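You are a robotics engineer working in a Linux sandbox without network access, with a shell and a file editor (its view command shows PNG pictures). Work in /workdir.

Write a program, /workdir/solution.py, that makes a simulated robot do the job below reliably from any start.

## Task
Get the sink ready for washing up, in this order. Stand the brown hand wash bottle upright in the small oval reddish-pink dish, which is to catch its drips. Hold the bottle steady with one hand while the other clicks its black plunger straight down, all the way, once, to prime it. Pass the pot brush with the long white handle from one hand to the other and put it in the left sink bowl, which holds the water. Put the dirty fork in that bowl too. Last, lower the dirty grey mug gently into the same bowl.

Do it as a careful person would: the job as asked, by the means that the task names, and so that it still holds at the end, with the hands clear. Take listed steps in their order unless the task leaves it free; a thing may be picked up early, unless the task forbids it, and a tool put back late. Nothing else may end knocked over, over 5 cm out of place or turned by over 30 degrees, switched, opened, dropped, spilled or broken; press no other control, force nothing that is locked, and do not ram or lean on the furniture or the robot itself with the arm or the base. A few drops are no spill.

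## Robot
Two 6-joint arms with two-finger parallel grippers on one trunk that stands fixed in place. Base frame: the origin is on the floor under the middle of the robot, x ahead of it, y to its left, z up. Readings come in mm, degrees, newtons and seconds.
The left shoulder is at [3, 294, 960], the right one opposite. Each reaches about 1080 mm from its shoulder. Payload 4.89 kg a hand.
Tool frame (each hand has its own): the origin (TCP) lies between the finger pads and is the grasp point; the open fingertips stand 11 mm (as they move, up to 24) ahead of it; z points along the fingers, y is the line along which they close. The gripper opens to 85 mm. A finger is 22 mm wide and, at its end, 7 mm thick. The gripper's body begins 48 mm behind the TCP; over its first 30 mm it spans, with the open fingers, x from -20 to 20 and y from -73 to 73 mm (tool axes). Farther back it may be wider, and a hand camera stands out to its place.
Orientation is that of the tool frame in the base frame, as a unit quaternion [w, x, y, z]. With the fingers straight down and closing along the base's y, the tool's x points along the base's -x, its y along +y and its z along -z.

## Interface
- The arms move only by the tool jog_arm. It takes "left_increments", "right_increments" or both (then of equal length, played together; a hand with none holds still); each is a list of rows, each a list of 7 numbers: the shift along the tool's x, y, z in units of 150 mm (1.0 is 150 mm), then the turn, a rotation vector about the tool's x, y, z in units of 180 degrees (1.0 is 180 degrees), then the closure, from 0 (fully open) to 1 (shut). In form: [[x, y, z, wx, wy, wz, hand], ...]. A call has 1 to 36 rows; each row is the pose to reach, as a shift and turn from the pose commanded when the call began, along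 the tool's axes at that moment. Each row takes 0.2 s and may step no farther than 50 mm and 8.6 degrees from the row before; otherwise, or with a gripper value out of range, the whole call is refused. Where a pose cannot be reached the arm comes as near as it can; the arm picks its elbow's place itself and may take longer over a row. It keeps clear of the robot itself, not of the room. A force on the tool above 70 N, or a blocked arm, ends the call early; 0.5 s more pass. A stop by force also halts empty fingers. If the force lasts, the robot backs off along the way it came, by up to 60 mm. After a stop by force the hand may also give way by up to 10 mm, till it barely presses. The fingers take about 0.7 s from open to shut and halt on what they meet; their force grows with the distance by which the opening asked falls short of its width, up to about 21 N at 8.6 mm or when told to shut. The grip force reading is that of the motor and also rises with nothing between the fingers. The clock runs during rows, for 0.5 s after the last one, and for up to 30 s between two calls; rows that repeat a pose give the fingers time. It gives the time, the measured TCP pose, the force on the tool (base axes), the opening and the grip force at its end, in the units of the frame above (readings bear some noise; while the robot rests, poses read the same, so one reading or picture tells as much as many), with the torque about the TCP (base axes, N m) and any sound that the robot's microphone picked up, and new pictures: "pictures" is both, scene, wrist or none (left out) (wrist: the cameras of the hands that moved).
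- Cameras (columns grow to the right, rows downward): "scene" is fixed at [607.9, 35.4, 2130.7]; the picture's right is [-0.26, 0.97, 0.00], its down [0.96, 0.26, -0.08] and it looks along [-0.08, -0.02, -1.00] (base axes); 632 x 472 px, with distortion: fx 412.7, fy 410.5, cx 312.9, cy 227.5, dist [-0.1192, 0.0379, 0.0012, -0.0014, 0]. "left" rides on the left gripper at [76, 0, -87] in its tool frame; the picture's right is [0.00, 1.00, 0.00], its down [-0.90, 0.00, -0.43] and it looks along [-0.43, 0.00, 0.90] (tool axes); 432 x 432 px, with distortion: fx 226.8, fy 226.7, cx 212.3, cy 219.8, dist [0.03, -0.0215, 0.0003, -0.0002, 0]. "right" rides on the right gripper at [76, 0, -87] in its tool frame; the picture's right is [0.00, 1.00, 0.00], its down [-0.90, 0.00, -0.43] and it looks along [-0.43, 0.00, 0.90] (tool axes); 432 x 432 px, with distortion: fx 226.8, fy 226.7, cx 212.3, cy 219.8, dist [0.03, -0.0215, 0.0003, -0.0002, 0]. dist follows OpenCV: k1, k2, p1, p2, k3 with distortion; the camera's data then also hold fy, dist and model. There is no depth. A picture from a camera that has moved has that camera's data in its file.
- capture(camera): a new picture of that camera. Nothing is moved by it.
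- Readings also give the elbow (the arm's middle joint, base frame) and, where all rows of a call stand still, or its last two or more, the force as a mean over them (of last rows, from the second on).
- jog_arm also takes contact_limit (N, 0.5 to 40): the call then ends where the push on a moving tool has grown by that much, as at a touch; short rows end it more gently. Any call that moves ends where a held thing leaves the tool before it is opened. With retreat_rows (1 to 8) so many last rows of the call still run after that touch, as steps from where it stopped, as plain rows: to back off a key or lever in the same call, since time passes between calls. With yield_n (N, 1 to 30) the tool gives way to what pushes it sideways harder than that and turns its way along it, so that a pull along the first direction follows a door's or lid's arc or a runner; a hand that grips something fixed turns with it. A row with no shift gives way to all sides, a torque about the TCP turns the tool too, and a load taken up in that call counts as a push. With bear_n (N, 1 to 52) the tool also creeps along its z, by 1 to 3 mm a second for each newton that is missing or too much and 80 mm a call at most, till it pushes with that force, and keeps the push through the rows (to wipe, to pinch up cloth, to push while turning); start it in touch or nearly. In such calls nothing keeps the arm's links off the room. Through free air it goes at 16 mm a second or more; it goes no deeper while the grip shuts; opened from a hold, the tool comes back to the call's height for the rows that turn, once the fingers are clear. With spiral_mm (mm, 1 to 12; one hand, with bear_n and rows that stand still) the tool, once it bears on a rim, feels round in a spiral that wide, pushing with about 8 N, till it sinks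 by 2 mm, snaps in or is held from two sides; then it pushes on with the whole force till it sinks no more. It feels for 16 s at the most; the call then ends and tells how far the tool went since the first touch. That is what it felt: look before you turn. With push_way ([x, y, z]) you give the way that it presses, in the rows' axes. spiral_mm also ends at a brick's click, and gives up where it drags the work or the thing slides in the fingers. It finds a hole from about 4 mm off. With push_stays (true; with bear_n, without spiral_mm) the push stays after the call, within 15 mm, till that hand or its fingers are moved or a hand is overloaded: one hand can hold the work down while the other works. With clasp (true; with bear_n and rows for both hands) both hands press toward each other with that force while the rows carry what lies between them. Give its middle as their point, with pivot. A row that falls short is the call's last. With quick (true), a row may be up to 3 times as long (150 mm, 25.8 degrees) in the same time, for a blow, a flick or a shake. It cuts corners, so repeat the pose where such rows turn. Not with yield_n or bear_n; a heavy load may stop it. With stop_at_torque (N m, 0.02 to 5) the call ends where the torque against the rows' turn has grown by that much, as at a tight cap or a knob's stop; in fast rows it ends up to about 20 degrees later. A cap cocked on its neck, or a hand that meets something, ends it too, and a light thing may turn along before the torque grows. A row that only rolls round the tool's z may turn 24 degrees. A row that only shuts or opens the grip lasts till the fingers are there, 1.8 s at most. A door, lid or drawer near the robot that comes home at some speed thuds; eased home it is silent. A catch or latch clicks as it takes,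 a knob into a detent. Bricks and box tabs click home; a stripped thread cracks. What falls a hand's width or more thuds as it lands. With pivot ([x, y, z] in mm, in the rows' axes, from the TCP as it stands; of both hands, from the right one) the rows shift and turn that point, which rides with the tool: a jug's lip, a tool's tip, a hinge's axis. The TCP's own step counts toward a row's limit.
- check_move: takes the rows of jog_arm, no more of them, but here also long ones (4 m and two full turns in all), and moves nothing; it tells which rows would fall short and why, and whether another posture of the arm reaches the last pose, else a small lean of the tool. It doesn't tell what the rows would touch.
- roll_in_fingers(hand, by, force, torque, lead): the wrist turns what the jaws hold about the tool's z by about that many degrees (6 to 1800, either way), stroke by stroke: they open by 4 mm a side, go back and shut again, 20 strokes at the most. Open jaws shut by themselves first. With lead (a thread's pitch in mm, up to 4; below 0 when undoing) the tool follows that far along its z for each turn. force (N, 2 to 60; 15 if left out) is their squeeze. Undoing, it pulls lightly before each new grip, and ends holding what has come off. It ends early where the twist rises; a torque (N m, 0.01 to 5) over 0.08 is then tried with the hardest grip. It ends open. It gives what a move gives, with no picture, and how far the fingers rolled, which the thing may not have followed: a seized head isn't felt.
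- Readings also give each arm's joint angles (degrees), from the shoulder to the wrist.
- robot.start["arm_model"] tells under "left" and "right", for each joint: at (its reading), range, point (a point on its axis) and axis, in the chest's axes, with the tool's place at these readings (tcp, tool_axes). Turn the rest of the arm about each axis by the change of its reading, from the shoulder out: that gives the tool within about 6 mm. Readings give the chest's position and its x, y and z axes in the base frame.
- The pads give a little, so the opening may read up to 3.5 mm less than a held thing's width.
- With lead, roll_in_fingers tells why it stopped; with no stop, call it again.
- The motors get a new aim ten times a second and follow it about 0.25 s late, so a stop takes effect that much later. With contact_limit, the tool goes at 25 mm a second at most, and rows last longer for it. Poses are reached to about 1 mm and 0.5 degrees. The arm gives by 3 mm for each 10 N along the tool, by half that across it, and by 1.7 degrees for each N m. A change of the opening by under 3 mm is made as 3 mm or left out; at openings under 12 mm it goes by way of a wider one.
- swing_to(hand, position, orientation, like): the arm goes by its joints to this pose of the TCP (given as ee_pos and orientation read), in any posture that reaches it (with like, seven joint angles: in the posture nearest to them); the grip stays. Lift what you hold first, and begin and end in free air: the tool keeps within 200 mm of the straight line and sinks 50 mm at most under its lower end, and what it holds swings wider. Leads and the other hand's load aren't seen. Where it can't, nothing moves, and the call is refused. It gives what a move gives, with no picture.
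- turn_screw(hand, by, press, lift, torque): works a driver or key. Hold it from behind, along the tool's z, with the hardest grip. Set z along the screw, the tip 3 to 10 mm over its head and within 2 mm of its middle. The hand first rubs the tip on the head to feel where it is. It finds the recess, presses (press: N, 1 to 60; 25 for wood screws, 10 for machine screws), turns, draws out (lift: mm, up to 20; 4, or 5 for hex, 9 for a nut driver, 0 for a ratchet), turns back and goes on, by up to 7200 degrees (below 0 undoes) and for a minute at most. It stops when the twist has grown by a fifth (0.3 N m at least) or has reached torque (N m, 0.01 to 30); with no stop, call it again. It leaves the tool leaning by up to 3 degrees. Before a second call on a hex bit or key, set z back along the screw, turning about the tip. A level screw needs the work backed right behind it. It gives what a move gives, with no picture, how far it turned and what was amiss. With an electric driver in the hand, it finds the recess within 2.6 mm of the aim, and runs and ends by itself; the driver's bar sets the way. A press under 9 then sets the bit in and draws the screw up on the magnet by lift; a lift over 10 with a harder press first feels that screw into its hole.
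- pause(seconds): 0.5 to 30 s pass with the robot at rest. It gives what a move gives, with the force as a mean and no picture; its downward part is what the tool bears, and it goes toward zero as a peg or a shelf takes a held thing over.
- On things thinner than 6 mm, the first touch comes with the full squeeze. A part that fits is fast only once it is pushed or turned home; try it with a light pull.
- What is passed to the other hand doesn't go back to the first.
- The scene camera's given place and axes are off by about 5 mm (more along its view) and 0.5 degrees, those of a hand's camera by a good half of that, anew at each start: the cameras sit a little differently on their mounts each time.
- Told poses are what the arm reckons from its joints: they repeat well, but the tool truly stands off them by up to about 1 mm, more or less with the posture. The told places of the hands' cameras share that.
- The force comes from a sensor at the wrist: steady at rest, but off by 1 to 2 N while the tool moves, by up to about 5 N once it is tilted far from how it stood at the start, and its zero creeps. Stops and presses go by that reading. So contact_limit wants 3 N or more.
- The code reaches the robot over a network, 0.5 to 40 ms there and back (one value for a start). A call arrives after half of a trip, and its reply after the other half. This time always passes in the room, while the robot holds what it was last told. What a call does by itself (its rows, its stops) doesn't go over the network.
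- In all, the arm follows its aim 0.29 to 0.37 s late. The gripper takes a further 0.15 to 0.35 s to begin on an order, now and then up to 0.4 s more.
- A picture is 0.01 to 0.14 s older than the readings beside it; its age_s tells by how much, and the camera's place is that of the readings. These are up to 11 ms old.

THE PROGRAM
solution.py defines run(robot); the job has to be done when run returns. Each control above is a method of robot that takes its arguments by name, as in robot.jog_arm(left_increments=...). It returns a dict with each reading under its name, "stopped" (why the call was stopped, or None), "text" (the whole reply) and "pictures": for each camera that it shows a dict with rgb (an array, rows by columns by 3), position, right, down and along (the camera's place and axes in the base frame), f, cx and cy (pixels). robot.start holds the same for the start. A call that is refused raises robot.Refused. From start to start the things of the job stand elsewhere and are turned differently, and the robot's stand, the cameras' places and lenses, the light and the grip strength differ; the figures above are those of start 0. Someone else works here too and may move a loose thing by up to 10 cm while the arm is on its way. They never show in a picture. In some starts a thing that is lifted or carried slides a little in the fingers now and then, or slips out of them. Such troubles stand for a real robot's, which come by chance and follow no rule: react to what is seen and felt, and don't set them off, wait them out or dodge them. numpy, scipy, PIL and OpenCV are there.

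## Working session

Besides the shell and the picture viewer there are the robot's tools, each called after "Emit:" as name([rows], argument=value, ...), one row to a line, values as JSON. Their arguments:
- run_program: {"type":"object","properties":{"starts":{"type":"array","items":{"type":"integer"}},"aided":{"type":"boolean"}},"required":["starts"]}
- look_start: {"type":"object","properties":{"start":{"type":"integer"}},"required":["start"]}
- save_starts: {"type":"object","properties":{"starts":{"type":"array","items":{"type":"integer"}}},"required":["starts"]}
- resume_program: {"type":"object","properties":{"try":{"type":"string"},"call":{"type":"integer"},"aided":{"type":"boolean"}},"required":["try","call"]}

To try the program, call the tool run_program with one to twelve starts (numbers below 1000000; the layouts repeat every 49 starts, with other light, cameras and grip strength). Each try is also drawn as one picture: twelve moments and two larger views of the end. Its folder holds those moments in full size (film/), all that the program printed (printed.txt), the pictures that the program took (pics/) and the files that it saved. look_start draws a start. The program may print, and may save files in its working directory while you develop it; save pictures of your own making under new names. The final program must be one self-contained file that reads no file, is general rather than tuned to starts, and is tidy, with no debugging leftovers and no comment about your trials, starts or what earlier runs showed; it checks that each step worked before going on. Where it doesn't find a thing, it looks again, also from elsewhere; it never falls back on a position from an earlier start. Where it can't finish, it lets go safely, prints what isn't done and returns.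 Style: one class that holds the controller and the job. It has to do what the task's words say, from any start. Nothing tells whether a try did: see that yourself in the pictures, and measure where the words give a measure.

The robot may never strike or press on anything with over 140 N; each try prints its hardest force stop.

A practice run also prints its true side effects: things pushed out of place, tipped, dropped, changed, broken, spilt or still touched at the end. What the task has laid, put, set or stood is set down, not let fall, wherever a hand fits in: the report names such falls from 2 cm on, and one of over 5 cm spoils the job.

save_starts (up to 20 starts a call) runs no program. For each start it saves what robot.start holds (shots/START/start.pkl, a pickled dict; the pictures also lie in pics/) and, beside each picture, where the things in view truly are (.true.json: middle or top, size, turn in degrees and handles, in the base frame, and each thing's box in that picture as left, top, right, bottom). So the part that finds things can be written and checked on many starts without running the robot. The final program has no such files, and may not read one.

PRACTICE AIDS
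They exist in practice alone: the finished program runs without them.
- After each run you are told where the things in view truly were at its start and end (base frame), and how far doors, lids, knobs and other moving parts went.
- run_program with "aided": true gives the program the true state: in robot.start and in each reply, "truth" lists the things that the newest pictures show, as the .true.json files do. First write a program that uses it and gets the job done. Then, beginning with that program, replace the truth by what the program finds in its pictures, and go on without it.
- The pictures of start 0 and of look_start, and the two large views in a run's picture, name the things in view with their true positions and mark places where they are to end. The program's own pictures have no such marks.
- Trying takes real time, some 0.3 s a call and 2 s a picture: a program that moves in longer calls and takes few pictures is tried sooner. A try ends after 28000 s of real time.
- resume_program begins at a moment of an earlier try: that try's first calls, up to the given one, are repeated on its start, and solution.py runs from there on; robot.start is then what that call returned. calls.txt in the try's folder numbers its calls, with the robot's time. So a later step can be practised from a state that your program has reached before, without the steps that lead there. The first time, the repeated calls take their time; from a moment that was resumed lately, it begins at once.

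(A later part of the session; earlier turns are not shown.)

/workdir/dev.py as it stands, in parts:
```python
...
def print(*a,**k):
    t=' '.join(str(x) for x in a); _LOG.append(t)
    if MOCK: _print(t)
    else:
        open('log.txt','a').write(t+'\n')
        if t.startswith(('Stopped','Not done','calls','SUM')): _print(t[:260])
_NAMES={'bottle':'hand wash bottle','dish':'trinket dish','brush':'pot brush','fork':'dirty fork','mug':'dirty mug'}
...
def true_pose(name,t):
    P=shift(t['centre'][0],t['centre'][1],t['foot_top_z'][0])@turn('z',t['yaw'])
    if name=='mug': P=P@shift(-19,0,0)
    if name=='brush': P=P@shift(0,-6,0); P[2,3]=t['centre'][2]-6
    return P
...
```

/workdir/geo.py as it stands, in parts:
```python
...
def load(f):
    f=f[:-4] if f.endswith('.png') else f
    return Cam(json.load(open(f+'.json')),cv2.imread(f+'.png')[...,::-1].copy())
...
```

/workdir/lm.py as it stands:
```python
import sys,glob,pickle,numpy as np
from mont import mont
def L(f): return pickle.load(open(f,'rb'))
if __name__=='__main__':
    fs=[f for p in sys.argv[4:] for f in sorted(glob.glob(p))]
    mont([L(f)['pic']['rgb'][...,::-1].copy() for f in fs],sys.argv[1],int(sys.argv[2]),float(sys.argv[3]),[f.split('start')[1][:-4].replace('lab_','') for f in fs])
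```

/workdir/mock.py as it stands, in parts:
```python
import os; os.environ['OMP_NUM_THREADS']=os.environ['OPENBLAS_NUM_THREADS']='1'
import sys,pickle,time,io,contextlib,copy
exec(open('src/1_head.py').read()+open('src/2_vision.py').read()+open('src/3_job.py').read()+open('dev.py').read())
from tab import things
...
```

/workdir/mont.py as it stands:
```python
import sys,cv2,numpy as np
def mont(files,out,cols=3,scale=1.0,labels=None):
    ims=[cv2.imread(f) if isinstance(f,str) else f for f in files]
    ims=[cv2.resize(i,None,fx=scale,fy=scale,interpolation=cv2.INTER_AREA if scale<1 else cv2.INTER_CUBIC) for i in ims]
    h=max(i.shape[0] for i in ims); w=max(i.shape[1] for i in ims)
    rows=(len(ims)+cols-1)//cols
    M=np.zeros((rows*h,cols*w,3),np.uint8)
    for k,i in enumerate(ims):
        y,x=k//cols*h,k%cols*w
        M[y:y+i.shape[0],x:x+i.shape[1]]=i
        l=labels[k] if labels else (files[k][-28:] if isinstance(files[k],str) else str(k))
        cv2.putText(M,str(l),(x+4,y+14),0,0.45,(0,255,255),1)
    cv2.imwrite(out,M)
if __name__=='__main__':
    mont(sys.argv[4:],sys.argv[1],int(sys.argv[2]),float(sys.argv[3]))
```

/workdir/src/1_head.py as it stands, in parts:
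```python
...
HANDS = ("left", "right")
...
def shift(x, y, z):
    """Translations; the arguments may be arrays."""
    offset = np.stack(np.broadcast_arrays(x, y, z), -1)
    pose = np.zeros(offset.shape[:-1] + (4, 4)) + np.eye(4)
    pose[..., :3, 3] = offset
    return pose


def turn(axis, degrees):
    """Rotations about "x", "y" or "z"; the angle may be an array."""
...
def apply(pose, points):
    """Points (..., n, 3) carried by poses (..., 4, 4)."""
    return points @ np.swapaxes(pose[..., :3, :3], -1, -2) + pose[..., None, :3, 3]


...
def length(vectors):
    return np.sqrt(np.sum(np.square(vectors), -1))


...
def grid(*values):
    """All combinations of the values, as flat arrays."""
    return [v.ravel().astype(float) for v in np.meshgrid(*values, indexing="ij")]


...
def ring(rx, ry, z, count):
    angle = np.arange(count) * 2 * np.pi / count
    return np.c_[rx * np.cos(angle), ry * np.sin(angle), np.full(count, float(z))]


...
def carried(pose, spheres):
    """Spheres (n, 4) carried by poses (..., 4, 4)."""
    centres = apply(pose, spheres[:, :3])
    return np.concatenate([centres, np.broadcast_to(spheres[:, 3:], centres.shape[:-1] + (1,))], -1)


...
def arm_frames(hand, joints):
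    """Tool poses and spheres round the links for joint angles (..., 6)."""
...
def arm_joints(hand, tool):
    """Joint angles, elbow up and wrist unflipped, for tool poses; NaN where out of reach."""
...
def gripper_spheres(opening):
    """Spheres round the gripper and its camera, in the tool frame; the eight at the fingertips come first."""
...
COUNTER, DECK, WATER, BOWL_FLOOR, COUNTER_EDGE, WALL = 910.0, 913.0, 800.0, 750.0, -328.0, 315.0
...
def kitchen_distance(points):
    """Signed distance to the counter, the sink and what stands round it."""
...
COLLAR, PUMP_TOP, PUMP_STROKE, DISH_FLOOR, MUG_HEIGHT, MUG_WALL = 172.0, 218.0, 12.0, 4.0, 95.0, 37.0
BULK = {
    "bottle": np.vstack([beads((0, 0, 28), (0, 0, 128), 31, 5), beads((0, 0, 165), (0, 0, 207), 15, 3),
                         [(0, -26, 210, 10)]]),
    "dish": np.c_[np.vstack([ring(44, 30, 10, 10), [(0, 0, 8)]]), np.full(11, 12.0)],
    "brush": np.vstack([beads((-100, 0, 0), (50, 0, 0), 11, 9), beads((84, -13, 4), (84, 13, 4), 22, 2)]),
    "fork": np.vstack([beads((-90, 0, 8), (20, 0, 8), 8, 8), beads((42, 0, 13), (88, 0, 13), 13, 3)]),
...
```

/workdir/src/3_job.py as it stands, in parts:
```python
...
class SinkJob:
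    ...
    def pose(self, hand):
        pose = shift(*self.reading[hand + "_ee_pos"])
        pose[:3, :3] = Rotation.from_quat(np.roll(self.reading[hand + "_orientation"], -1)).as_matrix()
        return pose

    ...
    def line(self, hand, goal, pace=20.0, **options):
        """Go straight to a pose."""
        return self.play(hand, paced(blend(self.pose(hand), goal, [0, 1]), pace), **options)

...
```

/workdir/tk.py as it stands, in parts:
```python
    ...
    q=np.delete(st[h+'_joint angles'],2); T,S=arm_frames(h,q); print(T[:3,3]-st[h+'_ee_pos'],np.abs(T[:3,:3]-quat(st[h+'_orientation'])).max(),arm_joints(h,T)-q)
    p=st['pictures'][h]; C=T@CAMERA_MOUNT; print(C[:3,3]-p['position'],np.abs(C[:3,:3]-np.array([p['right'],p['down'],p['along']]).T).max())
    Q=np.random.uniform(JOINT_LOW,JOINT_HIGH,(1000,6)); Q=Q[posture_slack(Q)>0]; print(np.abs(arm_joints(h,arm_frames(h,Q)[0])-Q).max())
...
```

View /workdir/runs/011_start15/film.png

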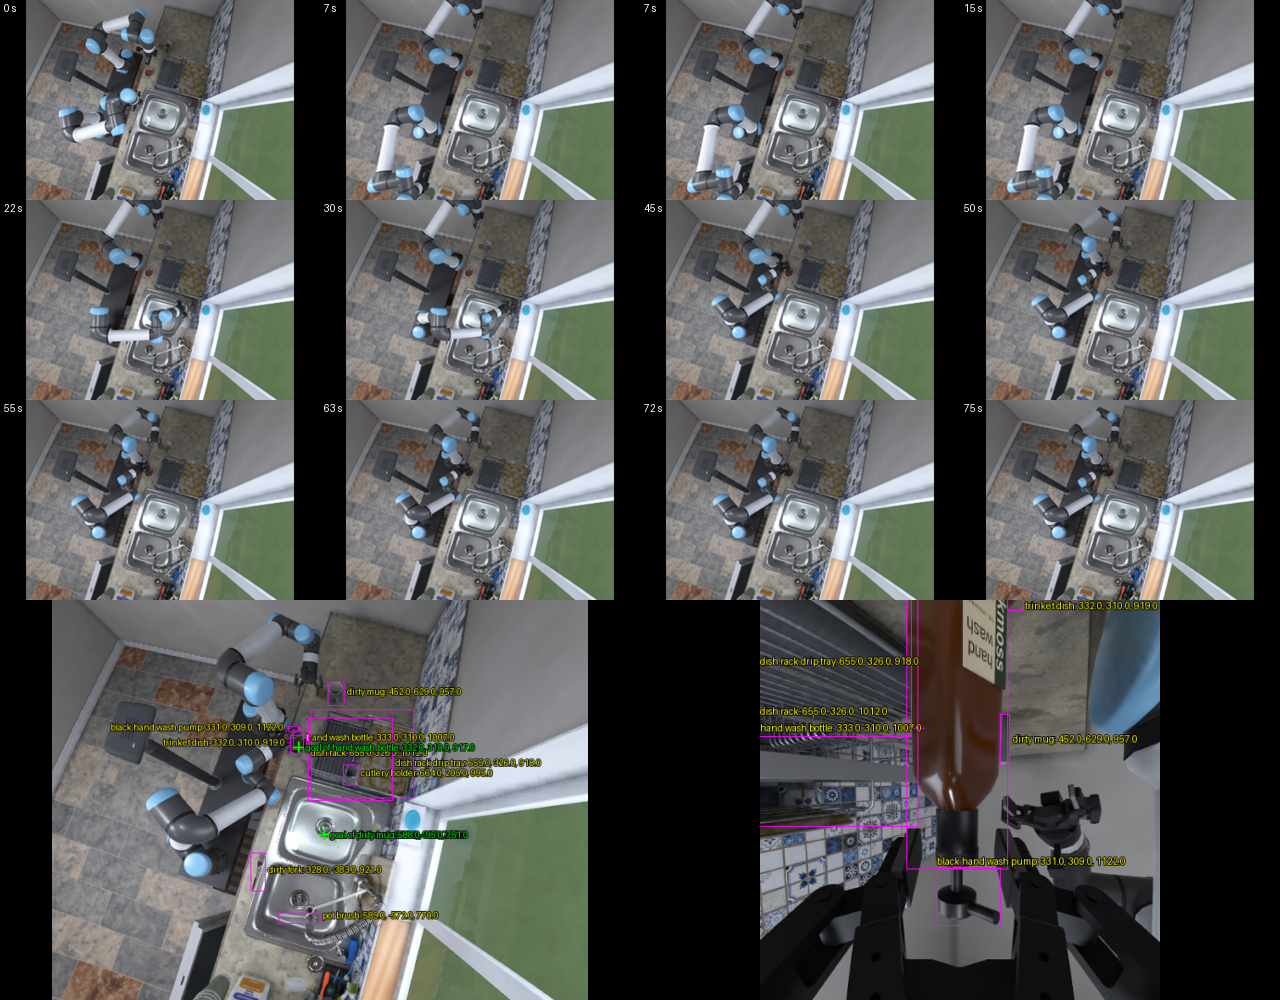

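```bash
cd /workdir && cat > t10.py <<'EOF'
exec(open('src/1_head.py').read())
np.set_printoptions(precision=1,suppress=True,linewidth=200)
for p,q,s in (([284.8,559,1111.9],[-0.222,-0.411,0.812,-0.349],(588,-45)),([280.1,549.7,1099.6],[-0.254,-0.473,0.759,-0.369],(588,-45)),([328.2,522.9,1069.0],[-0.291,-0.579,0.623,-0.437],(588,-95)),([323.5,525.9,1072.7],[-0.297,-0.586,0.616,-0.434],(588,-95))):
    T=shift(*p); T[:3,:3]=Rotation.from_quat(np.roll(q,-1)).as_matrix(); j=arm_joints('left',T); _,L=arm_frames('left',j)
    print(j,(kitchen_distance(L[:,:3]-[*s,0])-L[:,3])[:8],L[0])
EOF
python3 t10.py; grep -h "^   berth\|held release" runs/011_start{8,13,17}/log.txt | cut -c1-200;  grep -n "feel.*set_down\|line<feel" runs/011_start8/log.txt | tail -4 | cut -c1-230; tail -12 runs/011_start8/log.txt | cut -c1-200;  python3 lm.py v/a.png 4 0.9 'runs/011_start8/lab_16*spot_mug*' 'runs/011_start13/lab_13*spot_mug*'  'runs/011_start17/lab_15*spot_mug*' 'runs/011_start18/lab_13*spot_mug*' 'runs/011_start8/lab_13*spot_fork*' 'runs/011_start13/lab_1[01]*spot_fork*' 'runs/011_start17/lab_1[23]*spot_fork*' 'runs/011_start18/lab_11*spot_fork*'
```

```text
[-72.3 -10.6 105.3  46.4  81.  -22.7] [ 10.7  65.5 137.8  83.1 146.5 212.7 265.7 313.2] [208.6 372.7 960.   61. ]
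[-74.5 -10.3 108.3  45.4  79.7 -15.7] [  9.5  64.6 137.7  82.1 145.7 211.9 262.9 310.4] [210.3 378.2 960.   61. ]
[-73.5  -7.2 114.5  46.4  67.2  -1.2] [ 10.   65.  137.7  82.5 146.4 213.1 262.  309.8] [209.6 375.7 960.   61. ]
[-74.3  -7.3 114.1  45.6  67.9  -0.4] [  9.6  64.7 137.7  82.2 146.1 212.8 261.2 309.1] [210.2 377.8 960.   61. ]
   berth bottle right K[-256.  353.  914.] yaw 0 tilt 0 cost 1.6 armgap 54 q[ 49.  16. 122. 208. 105.   5.]
   held release bottle expected [431.9 108.5 920.3] yaw 131 tilt 0 true [431. 108. 914.] yaw 131 tilt 0 tilt 0 [914.0, 1101.0]
   held release bottle expected [431.1 107.3 914.1] yaw 131 tilt 0 true [431. 108. 914.] yaw 131 tilt 0 tilt 0 [914.0, 1101.0]
   berth brush left K[ 22. -66. 796.] yaw 20 tilt 12 cost 9.5 armgap 19 q[ 49.  68.  38. 127. 106.  72.]
   held release brush expected [ 709.9 -310.9  795.7] yaw 20 tilt 12 true [ 707.1 -307.6  795. ] yaw 20 tilt 0 tilt 27 [735.0, 866.0]
   berth fork right K[-88. -22. 750.] yaw -80 tilt 0 cost 8.1 armgap 46 q[  4.  30. 113. 143.  90.  84.]
   held release fork expected [ 599.9 -267.3  750. ] yaw -80 tilt 0 true [ 600. -266.  750.] yaw -80 tilt 0 tilt 1 [750.0, 773.0]
   berth mug left K[-88. -22. 750.] yaw -40 tilt 0 cost 11.9 armgap 22 q[ 49.  60.  44. 101. 110. -81.]
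   held release mug expected [ 600.3 -268.1  763. ] yaw -40 tilt 0 true [ 601.6 -262.8  762. ] yaw -36 tilt 0 tilt 0 [762.0, 857.0]
   berth bottle right K[-255.  297.  914.] yaw 8 tilt 0 cost 4.0 armgap 65 q[  32.   33.   68.   57.   29. -138.]
   held release bottle expected [382.2 201.9 914.2] yaw -97 tilt 0 true [383. 203. 914.] yaw -96 tilt 0 tilt 0 [914.0, 1101.0]
   held release bottle expected [382.8 203.2 914. ] yaw -96 tilt 0 true [383. 204. 914.] yaw -96 tilt 0 tilt 0 [914.0, 1101.0]
   berth brush left K[ 22. -44. 796.] yaw 20 tilt 0 cost 4.8 armgap 39 q[ 45.  49.  75. 134. 110.  63.]
   held release brush expected [ 660.1 -139.2  796. ] yaw 20 tilt 0 true [ 655.2 -136.6  795. ] yaw 22 tilt 0 tilt 14 [768.0, 834.0]
   berth fork right K[-88. -22. 750.] yaw -80 tilt 0 cost 8.3 armgap 49 q[ 21.  32. 109. 141.  90. -79.]
   held release fork expected [ 550.3 -116.4  751.5] yaw -80 tilt 0 true [ 550. -116.  749.] yaw -80 tilt 0 tilt 5 [749.0, 787.0]
   berth mug left K[ -22. -110.  750.] yaw 0 tilt 0 cost 7.3 armgap 32 q[ 40.  51.  60. 111.  90. -65.]
   held release mug expected [ 616.9 -204.7  754.9] yaw -0 tilt 0 true [ 613. -205.  752.] yaw 0 tilt 0 tilt 1 [752.0, 850.0]
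   berth bottle right K[-292.  178.  914.] yaw -15 tilt 0 cost 2.9 armgap 102 q[  18.   21.   84.   49.   38. -152.]
   held release bottle expected [395.1  32.2 915.8] yaw -122 tilt 0 true [395.  32. 914.] yaw -121 tilt 0 tilt 0 [914.0, 1101.0]
   held release bottle expected [395.5  31.9 914.1] yaw -121 tilt 0 true [395.  32. 914.] yaw -121 tilt 0 tilt 0 [914.0, 1101.0]
   berth brush left K[  0. -44. 809.] yaw -20 tilt 24 cost 7.3 armgap 34 q[ 38.  47.  70. 126.  93.  17.]
   held release brush expected [ 688.3 -188.6  808.8] yaw -20 tilt 24 true [ 692.2 -184.7  808. ] yaw -17 tilt 0 tilt 28 [741.0, 886.0]
   berth fork right K[-88.  22. 750.] yaw -80 tilt 0 cost 8.6 armgap 48 q[ 18.  35. 102. 138.  90. -82.]
   held release fork expected [ 600.5 -122.3  751.8] yaw -80 tilt 0 true [ 600. -122.  751.] yaw -80 tilt 0 tilt 0 [751.0, 773.0]
   berth mug right K[-22. -88. 750.] yaw -20 tilt 0 cost 4.5 armgap 96 q[  6.  26. 105. 131.  90. 100.]
   held release mug expected [ 666.9 -233.5  754.8] yaw -20 tilt 1 true [ 663.8 -232.4  752. ] yaw -17 tilt 0 tilt 1 [752.0, 848.0]
155:#142 t282.8 L play<play<line<feel n11 {'contact_limit': 6} p[ 499.3  531.  1001.3] F[1.3 0.  0.6] M[0.03, 0.14, -0.07] w31.9 g0.0  
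165:#152 t305.9 L play<play<line<feel n17 {'contact_limit': 4.0} p[ 572.4 -242.9  854.8] F[-1.5  0.5 -1. ] M[-0.02, -0.11, -0.05] w7.6 g38.8 stopped in row 10 (left hand): the force on the tool changed by as much as was asked; the
166:#153 t307.1 L play<play<line<feel n10 {'contact_limit': 4.0} p[ 572.6 -243.3  854.4] F[-1.3  0.   0.3] M[-0.09, -0.21, -0.04] w7.6 g38.6 stopped in row 3 (left hand): the force on the tool changed by as much as was asked; the 
167:#154 t308.2 L play<play<line<feel n10 {'contact_limit': 4.0} p[ 572.6 -243.3  854.4] F[-1.3 -0.1  0.8] M[-0.12, -0.22, -0.04] w7.6 g38.8 stopped in row 3 (left hand): the force on the tool changed by as much as was asked; the 
#152 t305.9 L play<play<line<feel n17 {'contact_limit': 4.0} p[ 572.4 -242.9  854.8] F[-1.5  0.5 -1. ] M[-0.02, -0.11, -0.05] w7.6 g38.8 stopped in row 10 (left hand): the force on the tool changed by
#153 t307.1 L play<play<line<feel n10 {'contact_limit': 4.0} p[ 572.6 -243.3  854.4] F[-1.3  0.   0.3] M[-0.09, -0.21, -0.04] w7.6 g38.6 stopped in row 3 (left hand): the force on the tool changed by 
#154 t308.2 L play<play<line<feel n10 {'contact_limit': 4.0} p[ 572.6 -243.3  854.4] F[-1.3 -0.1  0.8] M[-0.12, -0.22, -0.04] w7.6 g38.8 stopped in row 3 (left hand): the force on the tool changed by 
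   held release mug expected [ 600.3 -268.1  763. ] yaw -40 tilt 0 true [ 601.6 -262.8  762. ] yaw -36 tilt 0 tilt 0 [762.0, 857.0]
#156 t309.7 L play<play<set_fingers<release n2  p[ 572.6 -243.3  854.4] F[-1.3  0.2  0. ] M[-0.01, -0.16, -0.03] w31.9 g0.3  
#157 t312.2 L play<play<line<back_off n9  p[ 553.8 -265.1  933.9] F[-1.7  0.6 -0.6] M[-0.05, -0.22, -0.1] w31.9 g0.1  
#158 t316.7 L play<play<travel<<genexpr> n19  p[ 603.  -237.   977.6] F[-0.7 -0.1 -0.2] M[0.01, -0.08, -0.02] w31.9 g0.0  
#159 t321.0 L play<play<travel<<genexpr> n18  p[ 678.2 -192.6  998.3] F[-0.1  0.1  0.6] M[0.0, -0.02, -0.02] w31.9 g0.0  
SUM   *** mug differs by 89.3 mm 17.9 deg: [ 600.3 -268.1  763. ] yaw -40 tilt 0 -> [ 656.9 -223.9  710. ] yaw -58 tilt 0 tilt 77
Done: lower the mug into the left bowl
#163 t327.5 L play<play<travel<park n28  p[ 330.   640.4 1282.1] F[-0.1 -0.3  0.2] M[0.05, -0.01, -0.01] w31.9 g0.0  
calls 163 real 652 cpu 23
```

View /workdir/v/a.png

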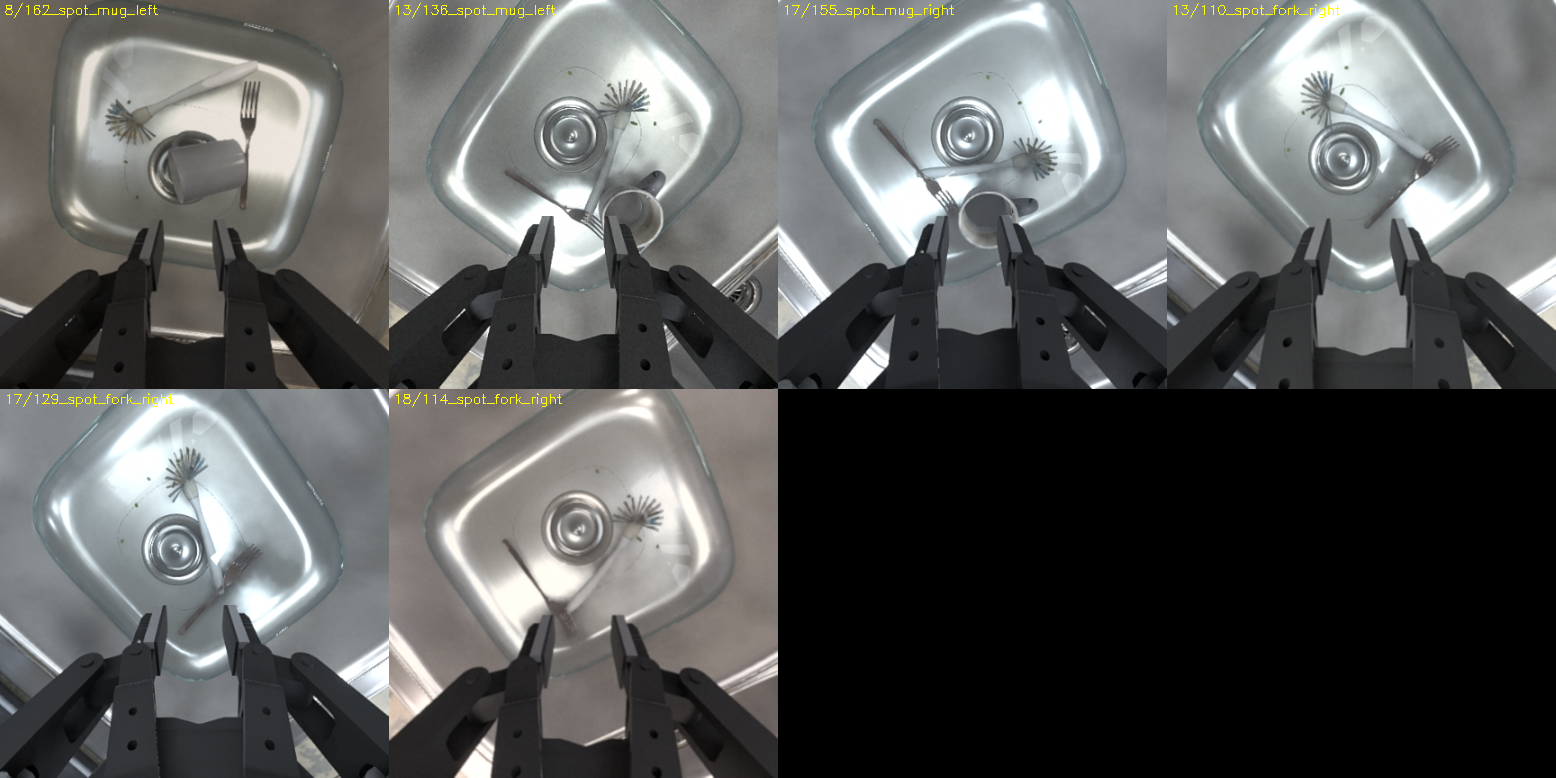

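```bash
cd /workdir
ls runs/011_start7 | grep lab_ | sed 's/lab_//;s/.pkl//' | tr '\n' ' '; python3 - <<'EOF'
import glob
from lm import *
fs=[]
for s in (7,9,13):
    A=sorted(glob.glob(f'runs/011_start{s}/lab_*'))
    b=[f for f in A if '_bottle_' in f]
    fs+=[b[i] for i in (1,2,3,6,9,10)]+[f for f in b if 'held' in f][-2:]
mont([L(f)['pic']['rgb'][...,::-1].copy() for f in fs],'v/a.png',8,0.46,[f.split('start')[1][:-4].replace('lab_','') for f in fs])
EOF
```

```text
003_survey_all_scene 005_find_dish_left 008_find_bottle_right 011_spot_bottle_right 013_spot_bottle_right 015_spot_bottle_right 019_held_bottle_right 022_held_bottle_right 023_held_bottle_left 024_spot_dish_left 025_held_bottle_right 028_release_bottle_right 031_spot_bottle_right 032_spot_bottle_left 033_spot_dish_left 036_spot_bottle_right 038_spot_bottle_right 040_spot_bottle_right 044_held_bottle_right 045_held_bottle_left 051_release_bottle_right 056_find_brush_right 059_spot_brush_right 061_spot_brush_right 063_spot_brush_right 071_held_brush_left 072_held_brush_right 078_held_brush_left 080_held_brush_left 083_release_brush_left 087_spot_brush_left 090_find_fork_right 093_spot_fork_right 095_spot_fork_right 097_spot_fork_right 101_held_fork_right 103_held_fork_right 106_release_fork_right 110_spot_brush_right 111_spot_fork_right 114_find_mug_left 117_spot_mug_left 119_spot_mug_left 121_spot_mug_left 125_held_mug_left 128_held_mug_left 131_release_mug_left 135_spot_brush_left 136_spot_fork_left 137_spot_mug_left 
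```

View /workdir/v/a.png

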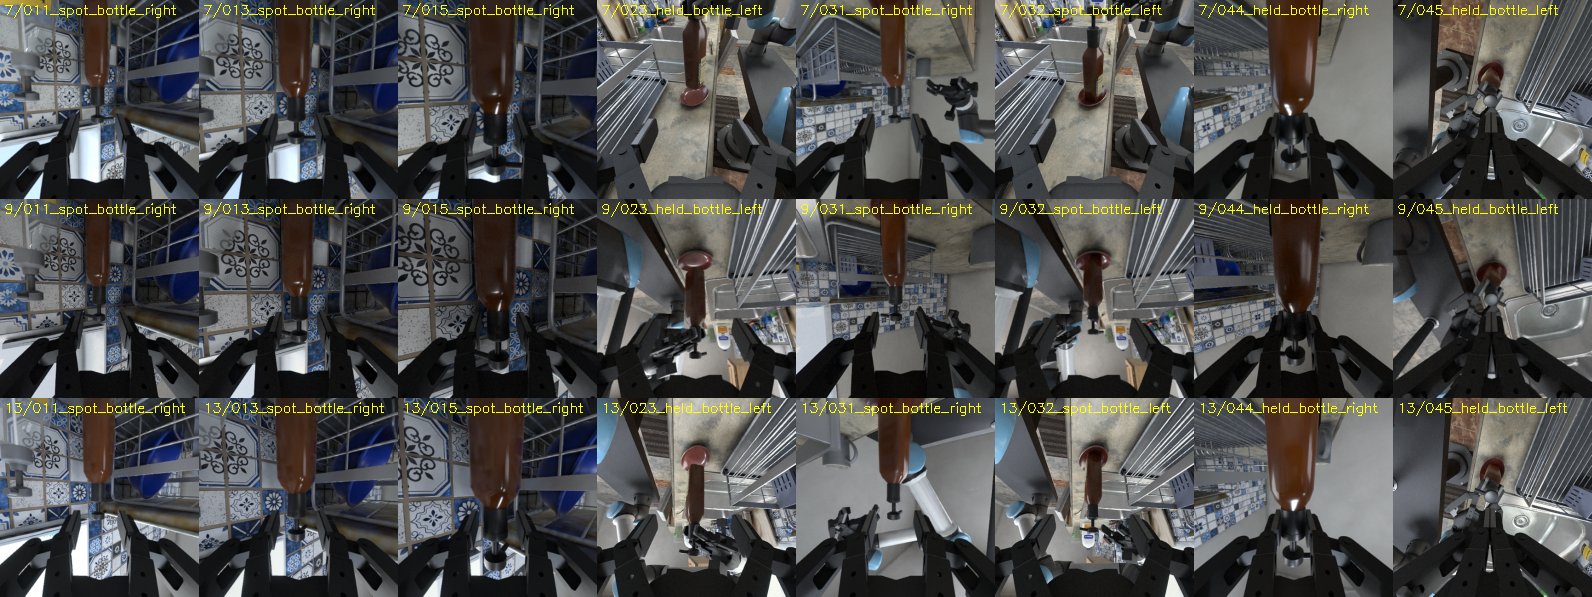

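```bash
cd /workdir && cat > src/2_vision.py <<'EOF'


# ------------------------------------------------------------------ vision
# A thing is known by its outline, a table of short pieces. A piece is a bit of an edge, or one flank
# of a cone, whose place then depends on the view. It is matched with the direction of the picture's
# edges there, and with the step in colour (lightness, redness, yellowness) from outside to inside.

PIECE = np.dtype([("centre", "f4", 3), ("axis", "f4", 3), ("facing", "f4", 3), ("step", "f4", 3), ("corner", "f4", 2),
                  ("radius", "f4"), ("taper", "f4"), ("side", "f4"), ("probe", "f4"), ("weight", "f4")])
BLURS = 0.8 * 2.0 ** np.arange(5)  # px
DARKER, REDDER, GREYER, COPPER = (-5, 0, 0), (0, 7, 0), (0, 0, -12), (-4, 4, 0)


def pieces(count, **fields):
    table = np.zeros(count, PIECE)
    for field, value in {"side": 1, "probe": 3, "weight": 1, **fields}.items():
        table[field] = value
    return table


def edge(corners, spacing, **fields):
    """Pieces along a line of corners that has the inside on its left, seen from above."""
    corners = np.array(corners, float)
    done = np.r_[0, np.cumsum(length(np.diff(corners, axis=0)))]
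    marks = np.linspace(0, done[-1], 2 * max(round(done[-1] / spacing), 1) + 1)[1::2]
    behind, ahead = (np.stack([np.interp(marks + d, done, c) for c in corners.T], -1) for d in (-0.5, 0.5))
    return pieces(len(marks), centre=(behind + ahead) / 2, axis=(ahead - behind) / length(ahead - behind)[:, None],
                  **fields)


def hoop(x, y, z, half_x, half_y, spacing, corner=None, near_half=False, **fields):
    """Pieces round a level ellipse or, with a corner radius, a rounded rectangle."""
    unit = ring(1, 1, 0, 72) @ turn("z", 2.5)[:3, :3].T
    size = np.array([half_x, half_y, 0.0])
    points = unit * size if corner is None else unit * corner + np.sign(unit) * (size - corner)
    table = edge(np.vstack([points, points[:1]]) + [x, y, z], spacing, **fields)
    if near_half:
        table["facing"] = np.cross(table["axis"], [0, 0, 1])
    return table


def cone(start, end, radii, count, **fields):
    """Pieces along both flanks of a cone."""
    share, side = grid((np.arange(count) + 0.5) / count, (1, -1))
    span = np.subtract(end, start)
    return pieces(2 * count, centre=start + share[:, None] * span, axis=span / length(span), side=side,
                  radius=np.interp(share, (0, 1), radii), taper=(radii[0] - radii[1]) / length(span), **fields)


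def fork_outline():
    half = np.array([(-95, 5.5, 3), (-70, 5.5, 6), (-20, 3.5, 11), (14, 2.5, 12), (24, 4, 9), (36, 11, 4), (54, 12.5, 3)])
    body = [edge(half * (1, -1, 1), 11, step=COPPER), edge(half[::-1], 11, step=COPPER),
            edge([(-97.5, 4, 3), (-97.5, -4, 3)], 4, step=COPPER, weight=2)]
    prongs = [cone((60, y, 5), (96, 0.9 * y, 20), (1.6, 1), 3, step=COPPER, probe=1.6, weight=0.6)
              for y in (-10.5, -3.5, 3.5, 10.5)]
    return np.concatenate(body + prongs)


def brush_outline():
    handle = [cone((-100, 0, 0), (-70, 0, 0), (8.5, 9.5), 3), cone((-70, 0, 0), (15, 0, 0), (9.5, 5), 8),
              cone((15, 0, 0), (42, 0, 0), (5, 6), 3), cone((46, 0, 0), (60, 0, 0), (9, 10), 1),
              edge([(-105, 4, 0), (-105, -4, 0)], 4)]
    bristles = [cone((62, 0, 0), (98, 0, 0), (16, 22), 4, step=DARKER, probe=12, weight=1.5),
                edge([(106, -12, 0), (106, 12, 0)], 8, step=DARKER, probe=12, weight=1.5)]
    return np.concatenate(handle + bristles)


OUTLINES = {
    "sink": np.concatenate([
        hoop(-12, 0, DECK, 192, 194, 45, corner=65), hoop(-12, -390, DECK, 192, 178, 45, corner=65),
        edge([(150, 235, DECK), (-247, 235, DECK), (-247, -608, DECK), (150, -608, DECK)], 40),
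        edge([(-325, 700, COUNTER), (-325, -700, COUNTER)], 70),
        hoop(5, 22, BOWL_FLOOR, 43, 43, 24), hoop(-24, -401, BOWL_FLOOR, 43, 43, 24)]),
    "dish": hoop(0, 0, 18, 55, 40, 9, step=REDDER, probe=5),
    "bottle": np.concatenate([
        cone((0, 0, 6), (0, 0, 132), (12, 12), 11, corner=(12.5, 8.5), step=REDDER, probe=5),
        cone((0, 0, 134), (0, 0, 154), (17, 11), 3, corner=(5, 3), step=REDDER, probe=4),
        hoop(0, 0, 0, 24, 20, 12, corner=12, near_half=True), hoop(0, 0, 155, 13, 13, 8, near_half=True),
        cone((0, 0, 156), (0, 0, 187), (13, 13), 4, step=DARKER), hoop(0, 0, 187, 13, 13, 10, weight=0.5),
        cone((0, 0, 190), (0, 0, 205), (3, 3), 2, step=DARKER, probe=2.5),
        cone((0, 0, 207), (0, 0, PUMP_TOP), (12, 12), 1, step=DARKER), hoop(0, 0, PUMP_TOP, 12, 12, 9, weight=0.5),
        cone((0, -14, 213), (0, -34, 211), (4, 3.5), 2, step=DARKER, probe=2.5)]),
    "mug": np.concatenate([
        hoop(0, 0, MUG_HEIGHT, 39.5, 39.5, 11), hoop(0, 0, MUG_HEIGHT, 35, 35, 11, step=DARKER, probe=2.2),
        cone((0, 0, 5), (0, 0, 90), (38, 39), 5), hoop(0, 0, 0, 37, 37, 14, near_half=True),
        cone((42, 0, 78), (62, 0, 78), (6, 6), 3, step=GREYER, probe=4),
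        cone((64, 0, 76), (72, 0, 58), (6, 6), 2, step=GREYER, probe=4),
        cone((72, 0, 52), (60, 0, 28), (6, 6), 2, step=GREYER, probe=4)]),
    "fork": fork_outline(),
    "brush": brush_outline(),
}


def prepare(picture, screens):
    """What matching needs of a picture; `screens` are spheres that hide what lies behind them."""
    lens = np.array([[picture["f"], 0, picture["cx"]], [0, picture.get("fy", picture["f"]), picture["cy"]], [0, 0, 1]])
    rgb = cv2.undistort(np.ascontiguousarray(picture["rgb"], np.float32), lens, np.array(picture.get("dist", [0.0] * 5)))
    light = np.log(rgb + 12)
    colour = light @ np.array([[1 / 3, 1, 0.5], [1 / 3, -1, 0.5], [1 / 3, 0, -1]], np.float32)
    directions, colours = [], []
    for level, blur in enumerate(BLURS):
        smooth = cv2.GaussianBlur(light, (0, 0), 0.6 * 1.5 ** level)
        dx, dy = (cv2.Sobel(smooth, -1, *order, scale=1.5 ** level / 8) for order in ((1, 0), (0, 1)))
        tensor = np.stack([dx * dx - dy * dy, 2 * dx * dy, dx * dx + dy * dy], -2).mean(-1)
        tensor = cv2.GaussianBlur(tensor, (0, 0), 0.8 * blur)
        strongest = cv2.dilate(tensor[..., 2], np.ones((2 * round(2 * blur) + 1,) * 2, np.uint8))
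        directions.append(tensor[..., :2] / np.sqrt((tensor[..., 2] + 1e-5) * (strongest + 1.5e-4))[..., None])
        colours.append(cv2.GaussianBlur(colour, (0, 0), 0.6 * blur))
    camera = shift(*picture["position"])
    camera[:3, :3] = Rotation.from_matrix(np.array([picture[a] for a in ("right", "down", "along")]).T).as_matrix()
    hidden = np.full(rgb.shape[:2], np.inf, np.float32)
    centres = apply(np.linalg.inv(camera), screens[:, :3])
    shell = np.vstack([ring(np.cos(a), np.cos(a), np.sin(a), 10) for a in np.linspace(-1.2, 1.2, 5)])
    for i in np.argsort(-centres[:, 2]):
        points = (centres[i] + screens[i, 3] * shell) @ lens.T
        if points[:, 2].min() > 5:
            cv2.fillConvexPoly(hidden, cv2.convexHull((points[:, :2] / points[:, 2:]).astype(np.int32)), centres[i, 2])
    hidden[:3] = hidden[-3:] = hidden[:, :3] = hidden[:, -3:] = 0
    return {"camera": camera, "lens": lens.astype(np.float32), "hidden": hidden,
            "directions": np.reshape(directions, (-1, 2)), "colours": np.reshape(colours, (-1, 3))}


def trace(outline, poses, view):
    """Pixel places, depths and outward directions of the pieces for each pose, and whether each faces the camera."""
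    local = (np.linalg.inv(view["camera"]) @ poses).astype(np.float32)
    turns = np.moveaxis(local[:, :3, :3], 1, 0)
    centre = turns @ outline["centre"].T + local[:, :3, 3].T[..., None]
    axis = turns @ outline["axis"].T
    along = -np.sum(centre * axis, 0)
    toward = -centre - along * axis
    distance = np.sqrt(np.sum(toward ** 2, 0)) + 1e-3
    toward /= distance
    front = (outline["radius"] - outline["taper"] * along) / distance
    across = axis[[1, 2, 0]] * toward[[2, 0, 1]] - axis[[2, 0, 1]] * toward[[1, 2, 0]]
    radial = front * toward + outline["side"] * np.sqrt(np.maximum(1 - front ** 2, 0)) * across
    point = centre + outline["radius"] * radial
    if outline["corner"].any():
        for i in (0, 1):
            way = turns[..., i, None]
            point += way * outline["corner"][:, i] * np.tanh(3 * np.sum(radial * way, 0))
    normal = radial[:2] + outline["taper"] * axis[:2]
    normal /= np.sqrt(np.sum(normal ** 2, 0)) + 1e-6
    shown = (np.abs(front) < 1) & (point[2] > 20) & (np.sum(centre * (turns @ outline["facing"].T), 0) <= 0)
    depth = np.maximum(point[2], 20)
    return point[:2] / depth * view["lens"].diagonal()[:2, None, None] + view["lens"][:2, 2, None, None], depth, normal, shown


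def votes(outline, poses, view, blur):
    """How well each piece agrees with a picture blurred by so many mm, from -1 to 1, and its weight there."""
    pixel, depth, normal, shown = trace(outline, poses, view)
    height, width = view["hidden"].shape
    scale = view["lens"][0, 0] / depth
    level = np.clip(np.log2(blur * scale / BLURS[0]) + 0.5, 0, len(BLURS) - 1).astype(np.int32) * (height * width)

    def index(place):
        column, row = (place + 0.5).astype(np.int32)
        return np.clip(row, 0, height - 1) * width + np.clip(column, 0, width - 1)

    middle = index(pixel)
    shown &= depth < view["hidden"].take(middle)
    direction = view["directions"].take(middle + level, 0)
    vote = direction[..., 0] * (normal[0] ** 2 - normal[1] ** 2) + direction[..., 1] * 2 * normal[0] * normal[1]
    inward, outward = (np.maximum(reach * scale, 1) * normal for reach in (outline["probe"], np.maximum(outline["probe"], 2 * blur)))
    step = view["colours"].take(index(pixel - inward) + level, 0) - view["colours"].take(index(pixel + outward) + level, 0)
    tinted = np.tanh(np.einsum("pnc,nc->pn", step, outline["step"]))
    return np.where(outline["step"].any(1), (vote + tinted) / 2, vote), shown * outline["weight"]


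def agreement(outline, poses, views, blur):
    """The mean vote for each pose, lessened where little of the outline is in sight."""
    scores = []
    for part in np.array_split(poses, len(poses) * len(outline) // 40000 + 1):
        cast = [votes(outline, part, view, blur) for view in views]
        total, weight = sum(np.sum(v * w, 1) for v, w in cast), sum(np.sum(w, 1) for _, w in cast)
        scores.append(total / (weight + 0.25 * outline["weight"].sum()))
    return np.concatenate(scores)


def climb(score, states, spread, blur, random, samples=80):
    """The best state near any of the given ones and its score, by sampling ever closer in ever sharper pictures."""
    covariance = np.tile(np.diag(np.square(spread)), (len(states), 1, 1))
    for blur in np.geomspace(blur, 0.8, 12):
        steps = random.normal(size=(len(states), samples, len(spread))) @ np.swapaxes(np.linalg.cholesky(covariance), 1, 2)
        values = score((states[:, None] + steps).reshape(-1, len(spread)), blur).reshape(len(states), samples)
        best = np.argsort(-values, 1)[:, :samples // 6]
        elite = np.take_along_axis(steps, best[..., None], 1)
        states = states + elite.mean(1)
        covariance = 0.35 * covariance + 0.65 * np.swapaxes(elite, 1, 2) @ elite / elite.shape[1]
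        kept = np.argsort(-np.take_along_axis(values, best, 1).mean(1))[:max(len(states) * 3 // 4, 3)]
        states, covariance = states[kept], covariance[kept]
    values = score(states, blur)
    return states[np.argmax(values)], values.max()


def search(score, states, spacing, blur, random):
    """The best state and its score, climbed to from the highest peaks of a grid of states."""
    values, peaks = score(states, blur), []
    states = states[np.argsort(-values)[:3000]]
    while len(states) and len(peaks) < 24:
        peaks.append(states[0])
        states = states[np.any(np.abs(states - states[0]) > 2.5 * np.array(spacing), 1)]
    return climb(score, np.array(peaks), 0.8 * np.array(spacing), blur, random)
EOF
cat > vt.py <<'EOF'
import os; os.environ['OMP_NUM_THREADS']=os.environ['OPENBLAS_NUM_THREADS']='1'
import sys,glob,pickle,time
exec(open('src/1_head.py').read()+open('src/2_vision.py').read()+open('src/3_job.py').read()+open('dev.py').read())
print=_print; cv2.setNumThreads(1)
from mont import mont
def L(f): return pickle.load(open(f,'rb'))
def screens(d,but=None):
    S=[]
    for h in HANDS:
        T=d['tools'][h]; S+=[arm_frames(h,arm_joints(h,T))[1],carried(T,gripper_spheres(d['width'][h]))]
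    if but=='dish':
        if 'bottle' in d['things']: S.append(carried(d['things']['bottle'],BULK['bottle']))
        for h in HANDS:
            if d['load'][h]: S.append(carried(d['tools'][h]@d['load'][h][1],BULK[d['load'][h][0]]))
    S=np.vstack(S); return S[np.isfinite(S).all(1)]
def truth(d,name=None):
    name=name or d['name']; t=d['truth'].get(_NAMES[name]) if d['truth'] else None
    return None if t is None else true_pose(name,t)
def und(pic):
    K=np.array([[pic["f"], 0, pic["cx"]], [0, pic.get("fy", pic["f"]), pic["cy"]], [0, 0, 1]])
    return cv2.undistort(np.ascontiguousarray(pic['rgb']),K,np.array(pic['dist']))[...,::-1].copy()
def draw(pic,view,name,pose,size=300,crop=True,mask=False,gain=True):
    im=und(pic); O=OUTLINES[name]; px,dp,n,sh=trace(O,pose[None],view); v,w=votes(O,pose[None],view,0.8)
    px=px[:,0].T; n=n[:,0].T; ok=w[0]>0
    if mask: im[np.isfinite(view['hidden'])]//=2; im[np.isfinite(view['hidden']),0]+=60
    if crop and ok.any(): lo,hi=px[ok].min(0),px[ok].max(0); c=(lo+hi)/2; r=max((hi-lo).max()*0.6,30)
    else: c=np.array(im.shape[1::-1])/2; r=max(im.shape)/2
    s=size/(2*r); M=np.array([[s,0,size/2-s*c[0]],[0,s,size/2-s*c[1]]]); im=cv2.warpAffine(im,M,(size,size),flags=cv2.INTER_CUBIC)
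    if gain: im=np.clip(im*min(2.5,230/max(np.percentile(im,97),1)),0,255).astype(np.uint8)
    for p,nn,vv in zip(px[ok],n[ok],v[0][ok]):
        q=(p-c)*s+size/2; t=np.array([-nn[1],nn[0]])*2.5
        cv2.line(im,tuple(((q-t)*16).astype(int).tolist()),tuple(((q+t)*16).astype(int).tolist()),(0,255,0) if vv>0.4 else (0,255,255) if vv>0 else (0,0,255),1,cv2.LINE_AA,4)
    return im
def tag(f): return f.split('start')[1][:-4].replace('lab_','')
if __name__=='__main__':
    fs=[f for p in sys.argv[3:] for f in sorted(glob.glob(p))]; ims=[];T=[]
    for f in fs:
        d=L(f); P=truth(d)
        if P is None: continue
        v=prepare(d['pic'],screens(d,d['name'])); ims.append(draw(d['pic'],v,d['name'],P,int(sys.argv[2]))); T.append(tag(f)+' %.2f'%agreement(OUTLINES[d['name']],P[None],[v],0.8)[0])
    mont(ims,'v/a.png',int(sys.argv[1]),1,T)
EOF
python3 vt.py 4 390 'runs/011_start7/lab_00[58]*' 'runs/011_start7/lab_01[15]*' 'runs/011_start7/lab_05[69]*' 'runs/011_start7/lab_09[035]*' 'runs/011_start7/lab_11[479]*'
```

```text
(no output)
```

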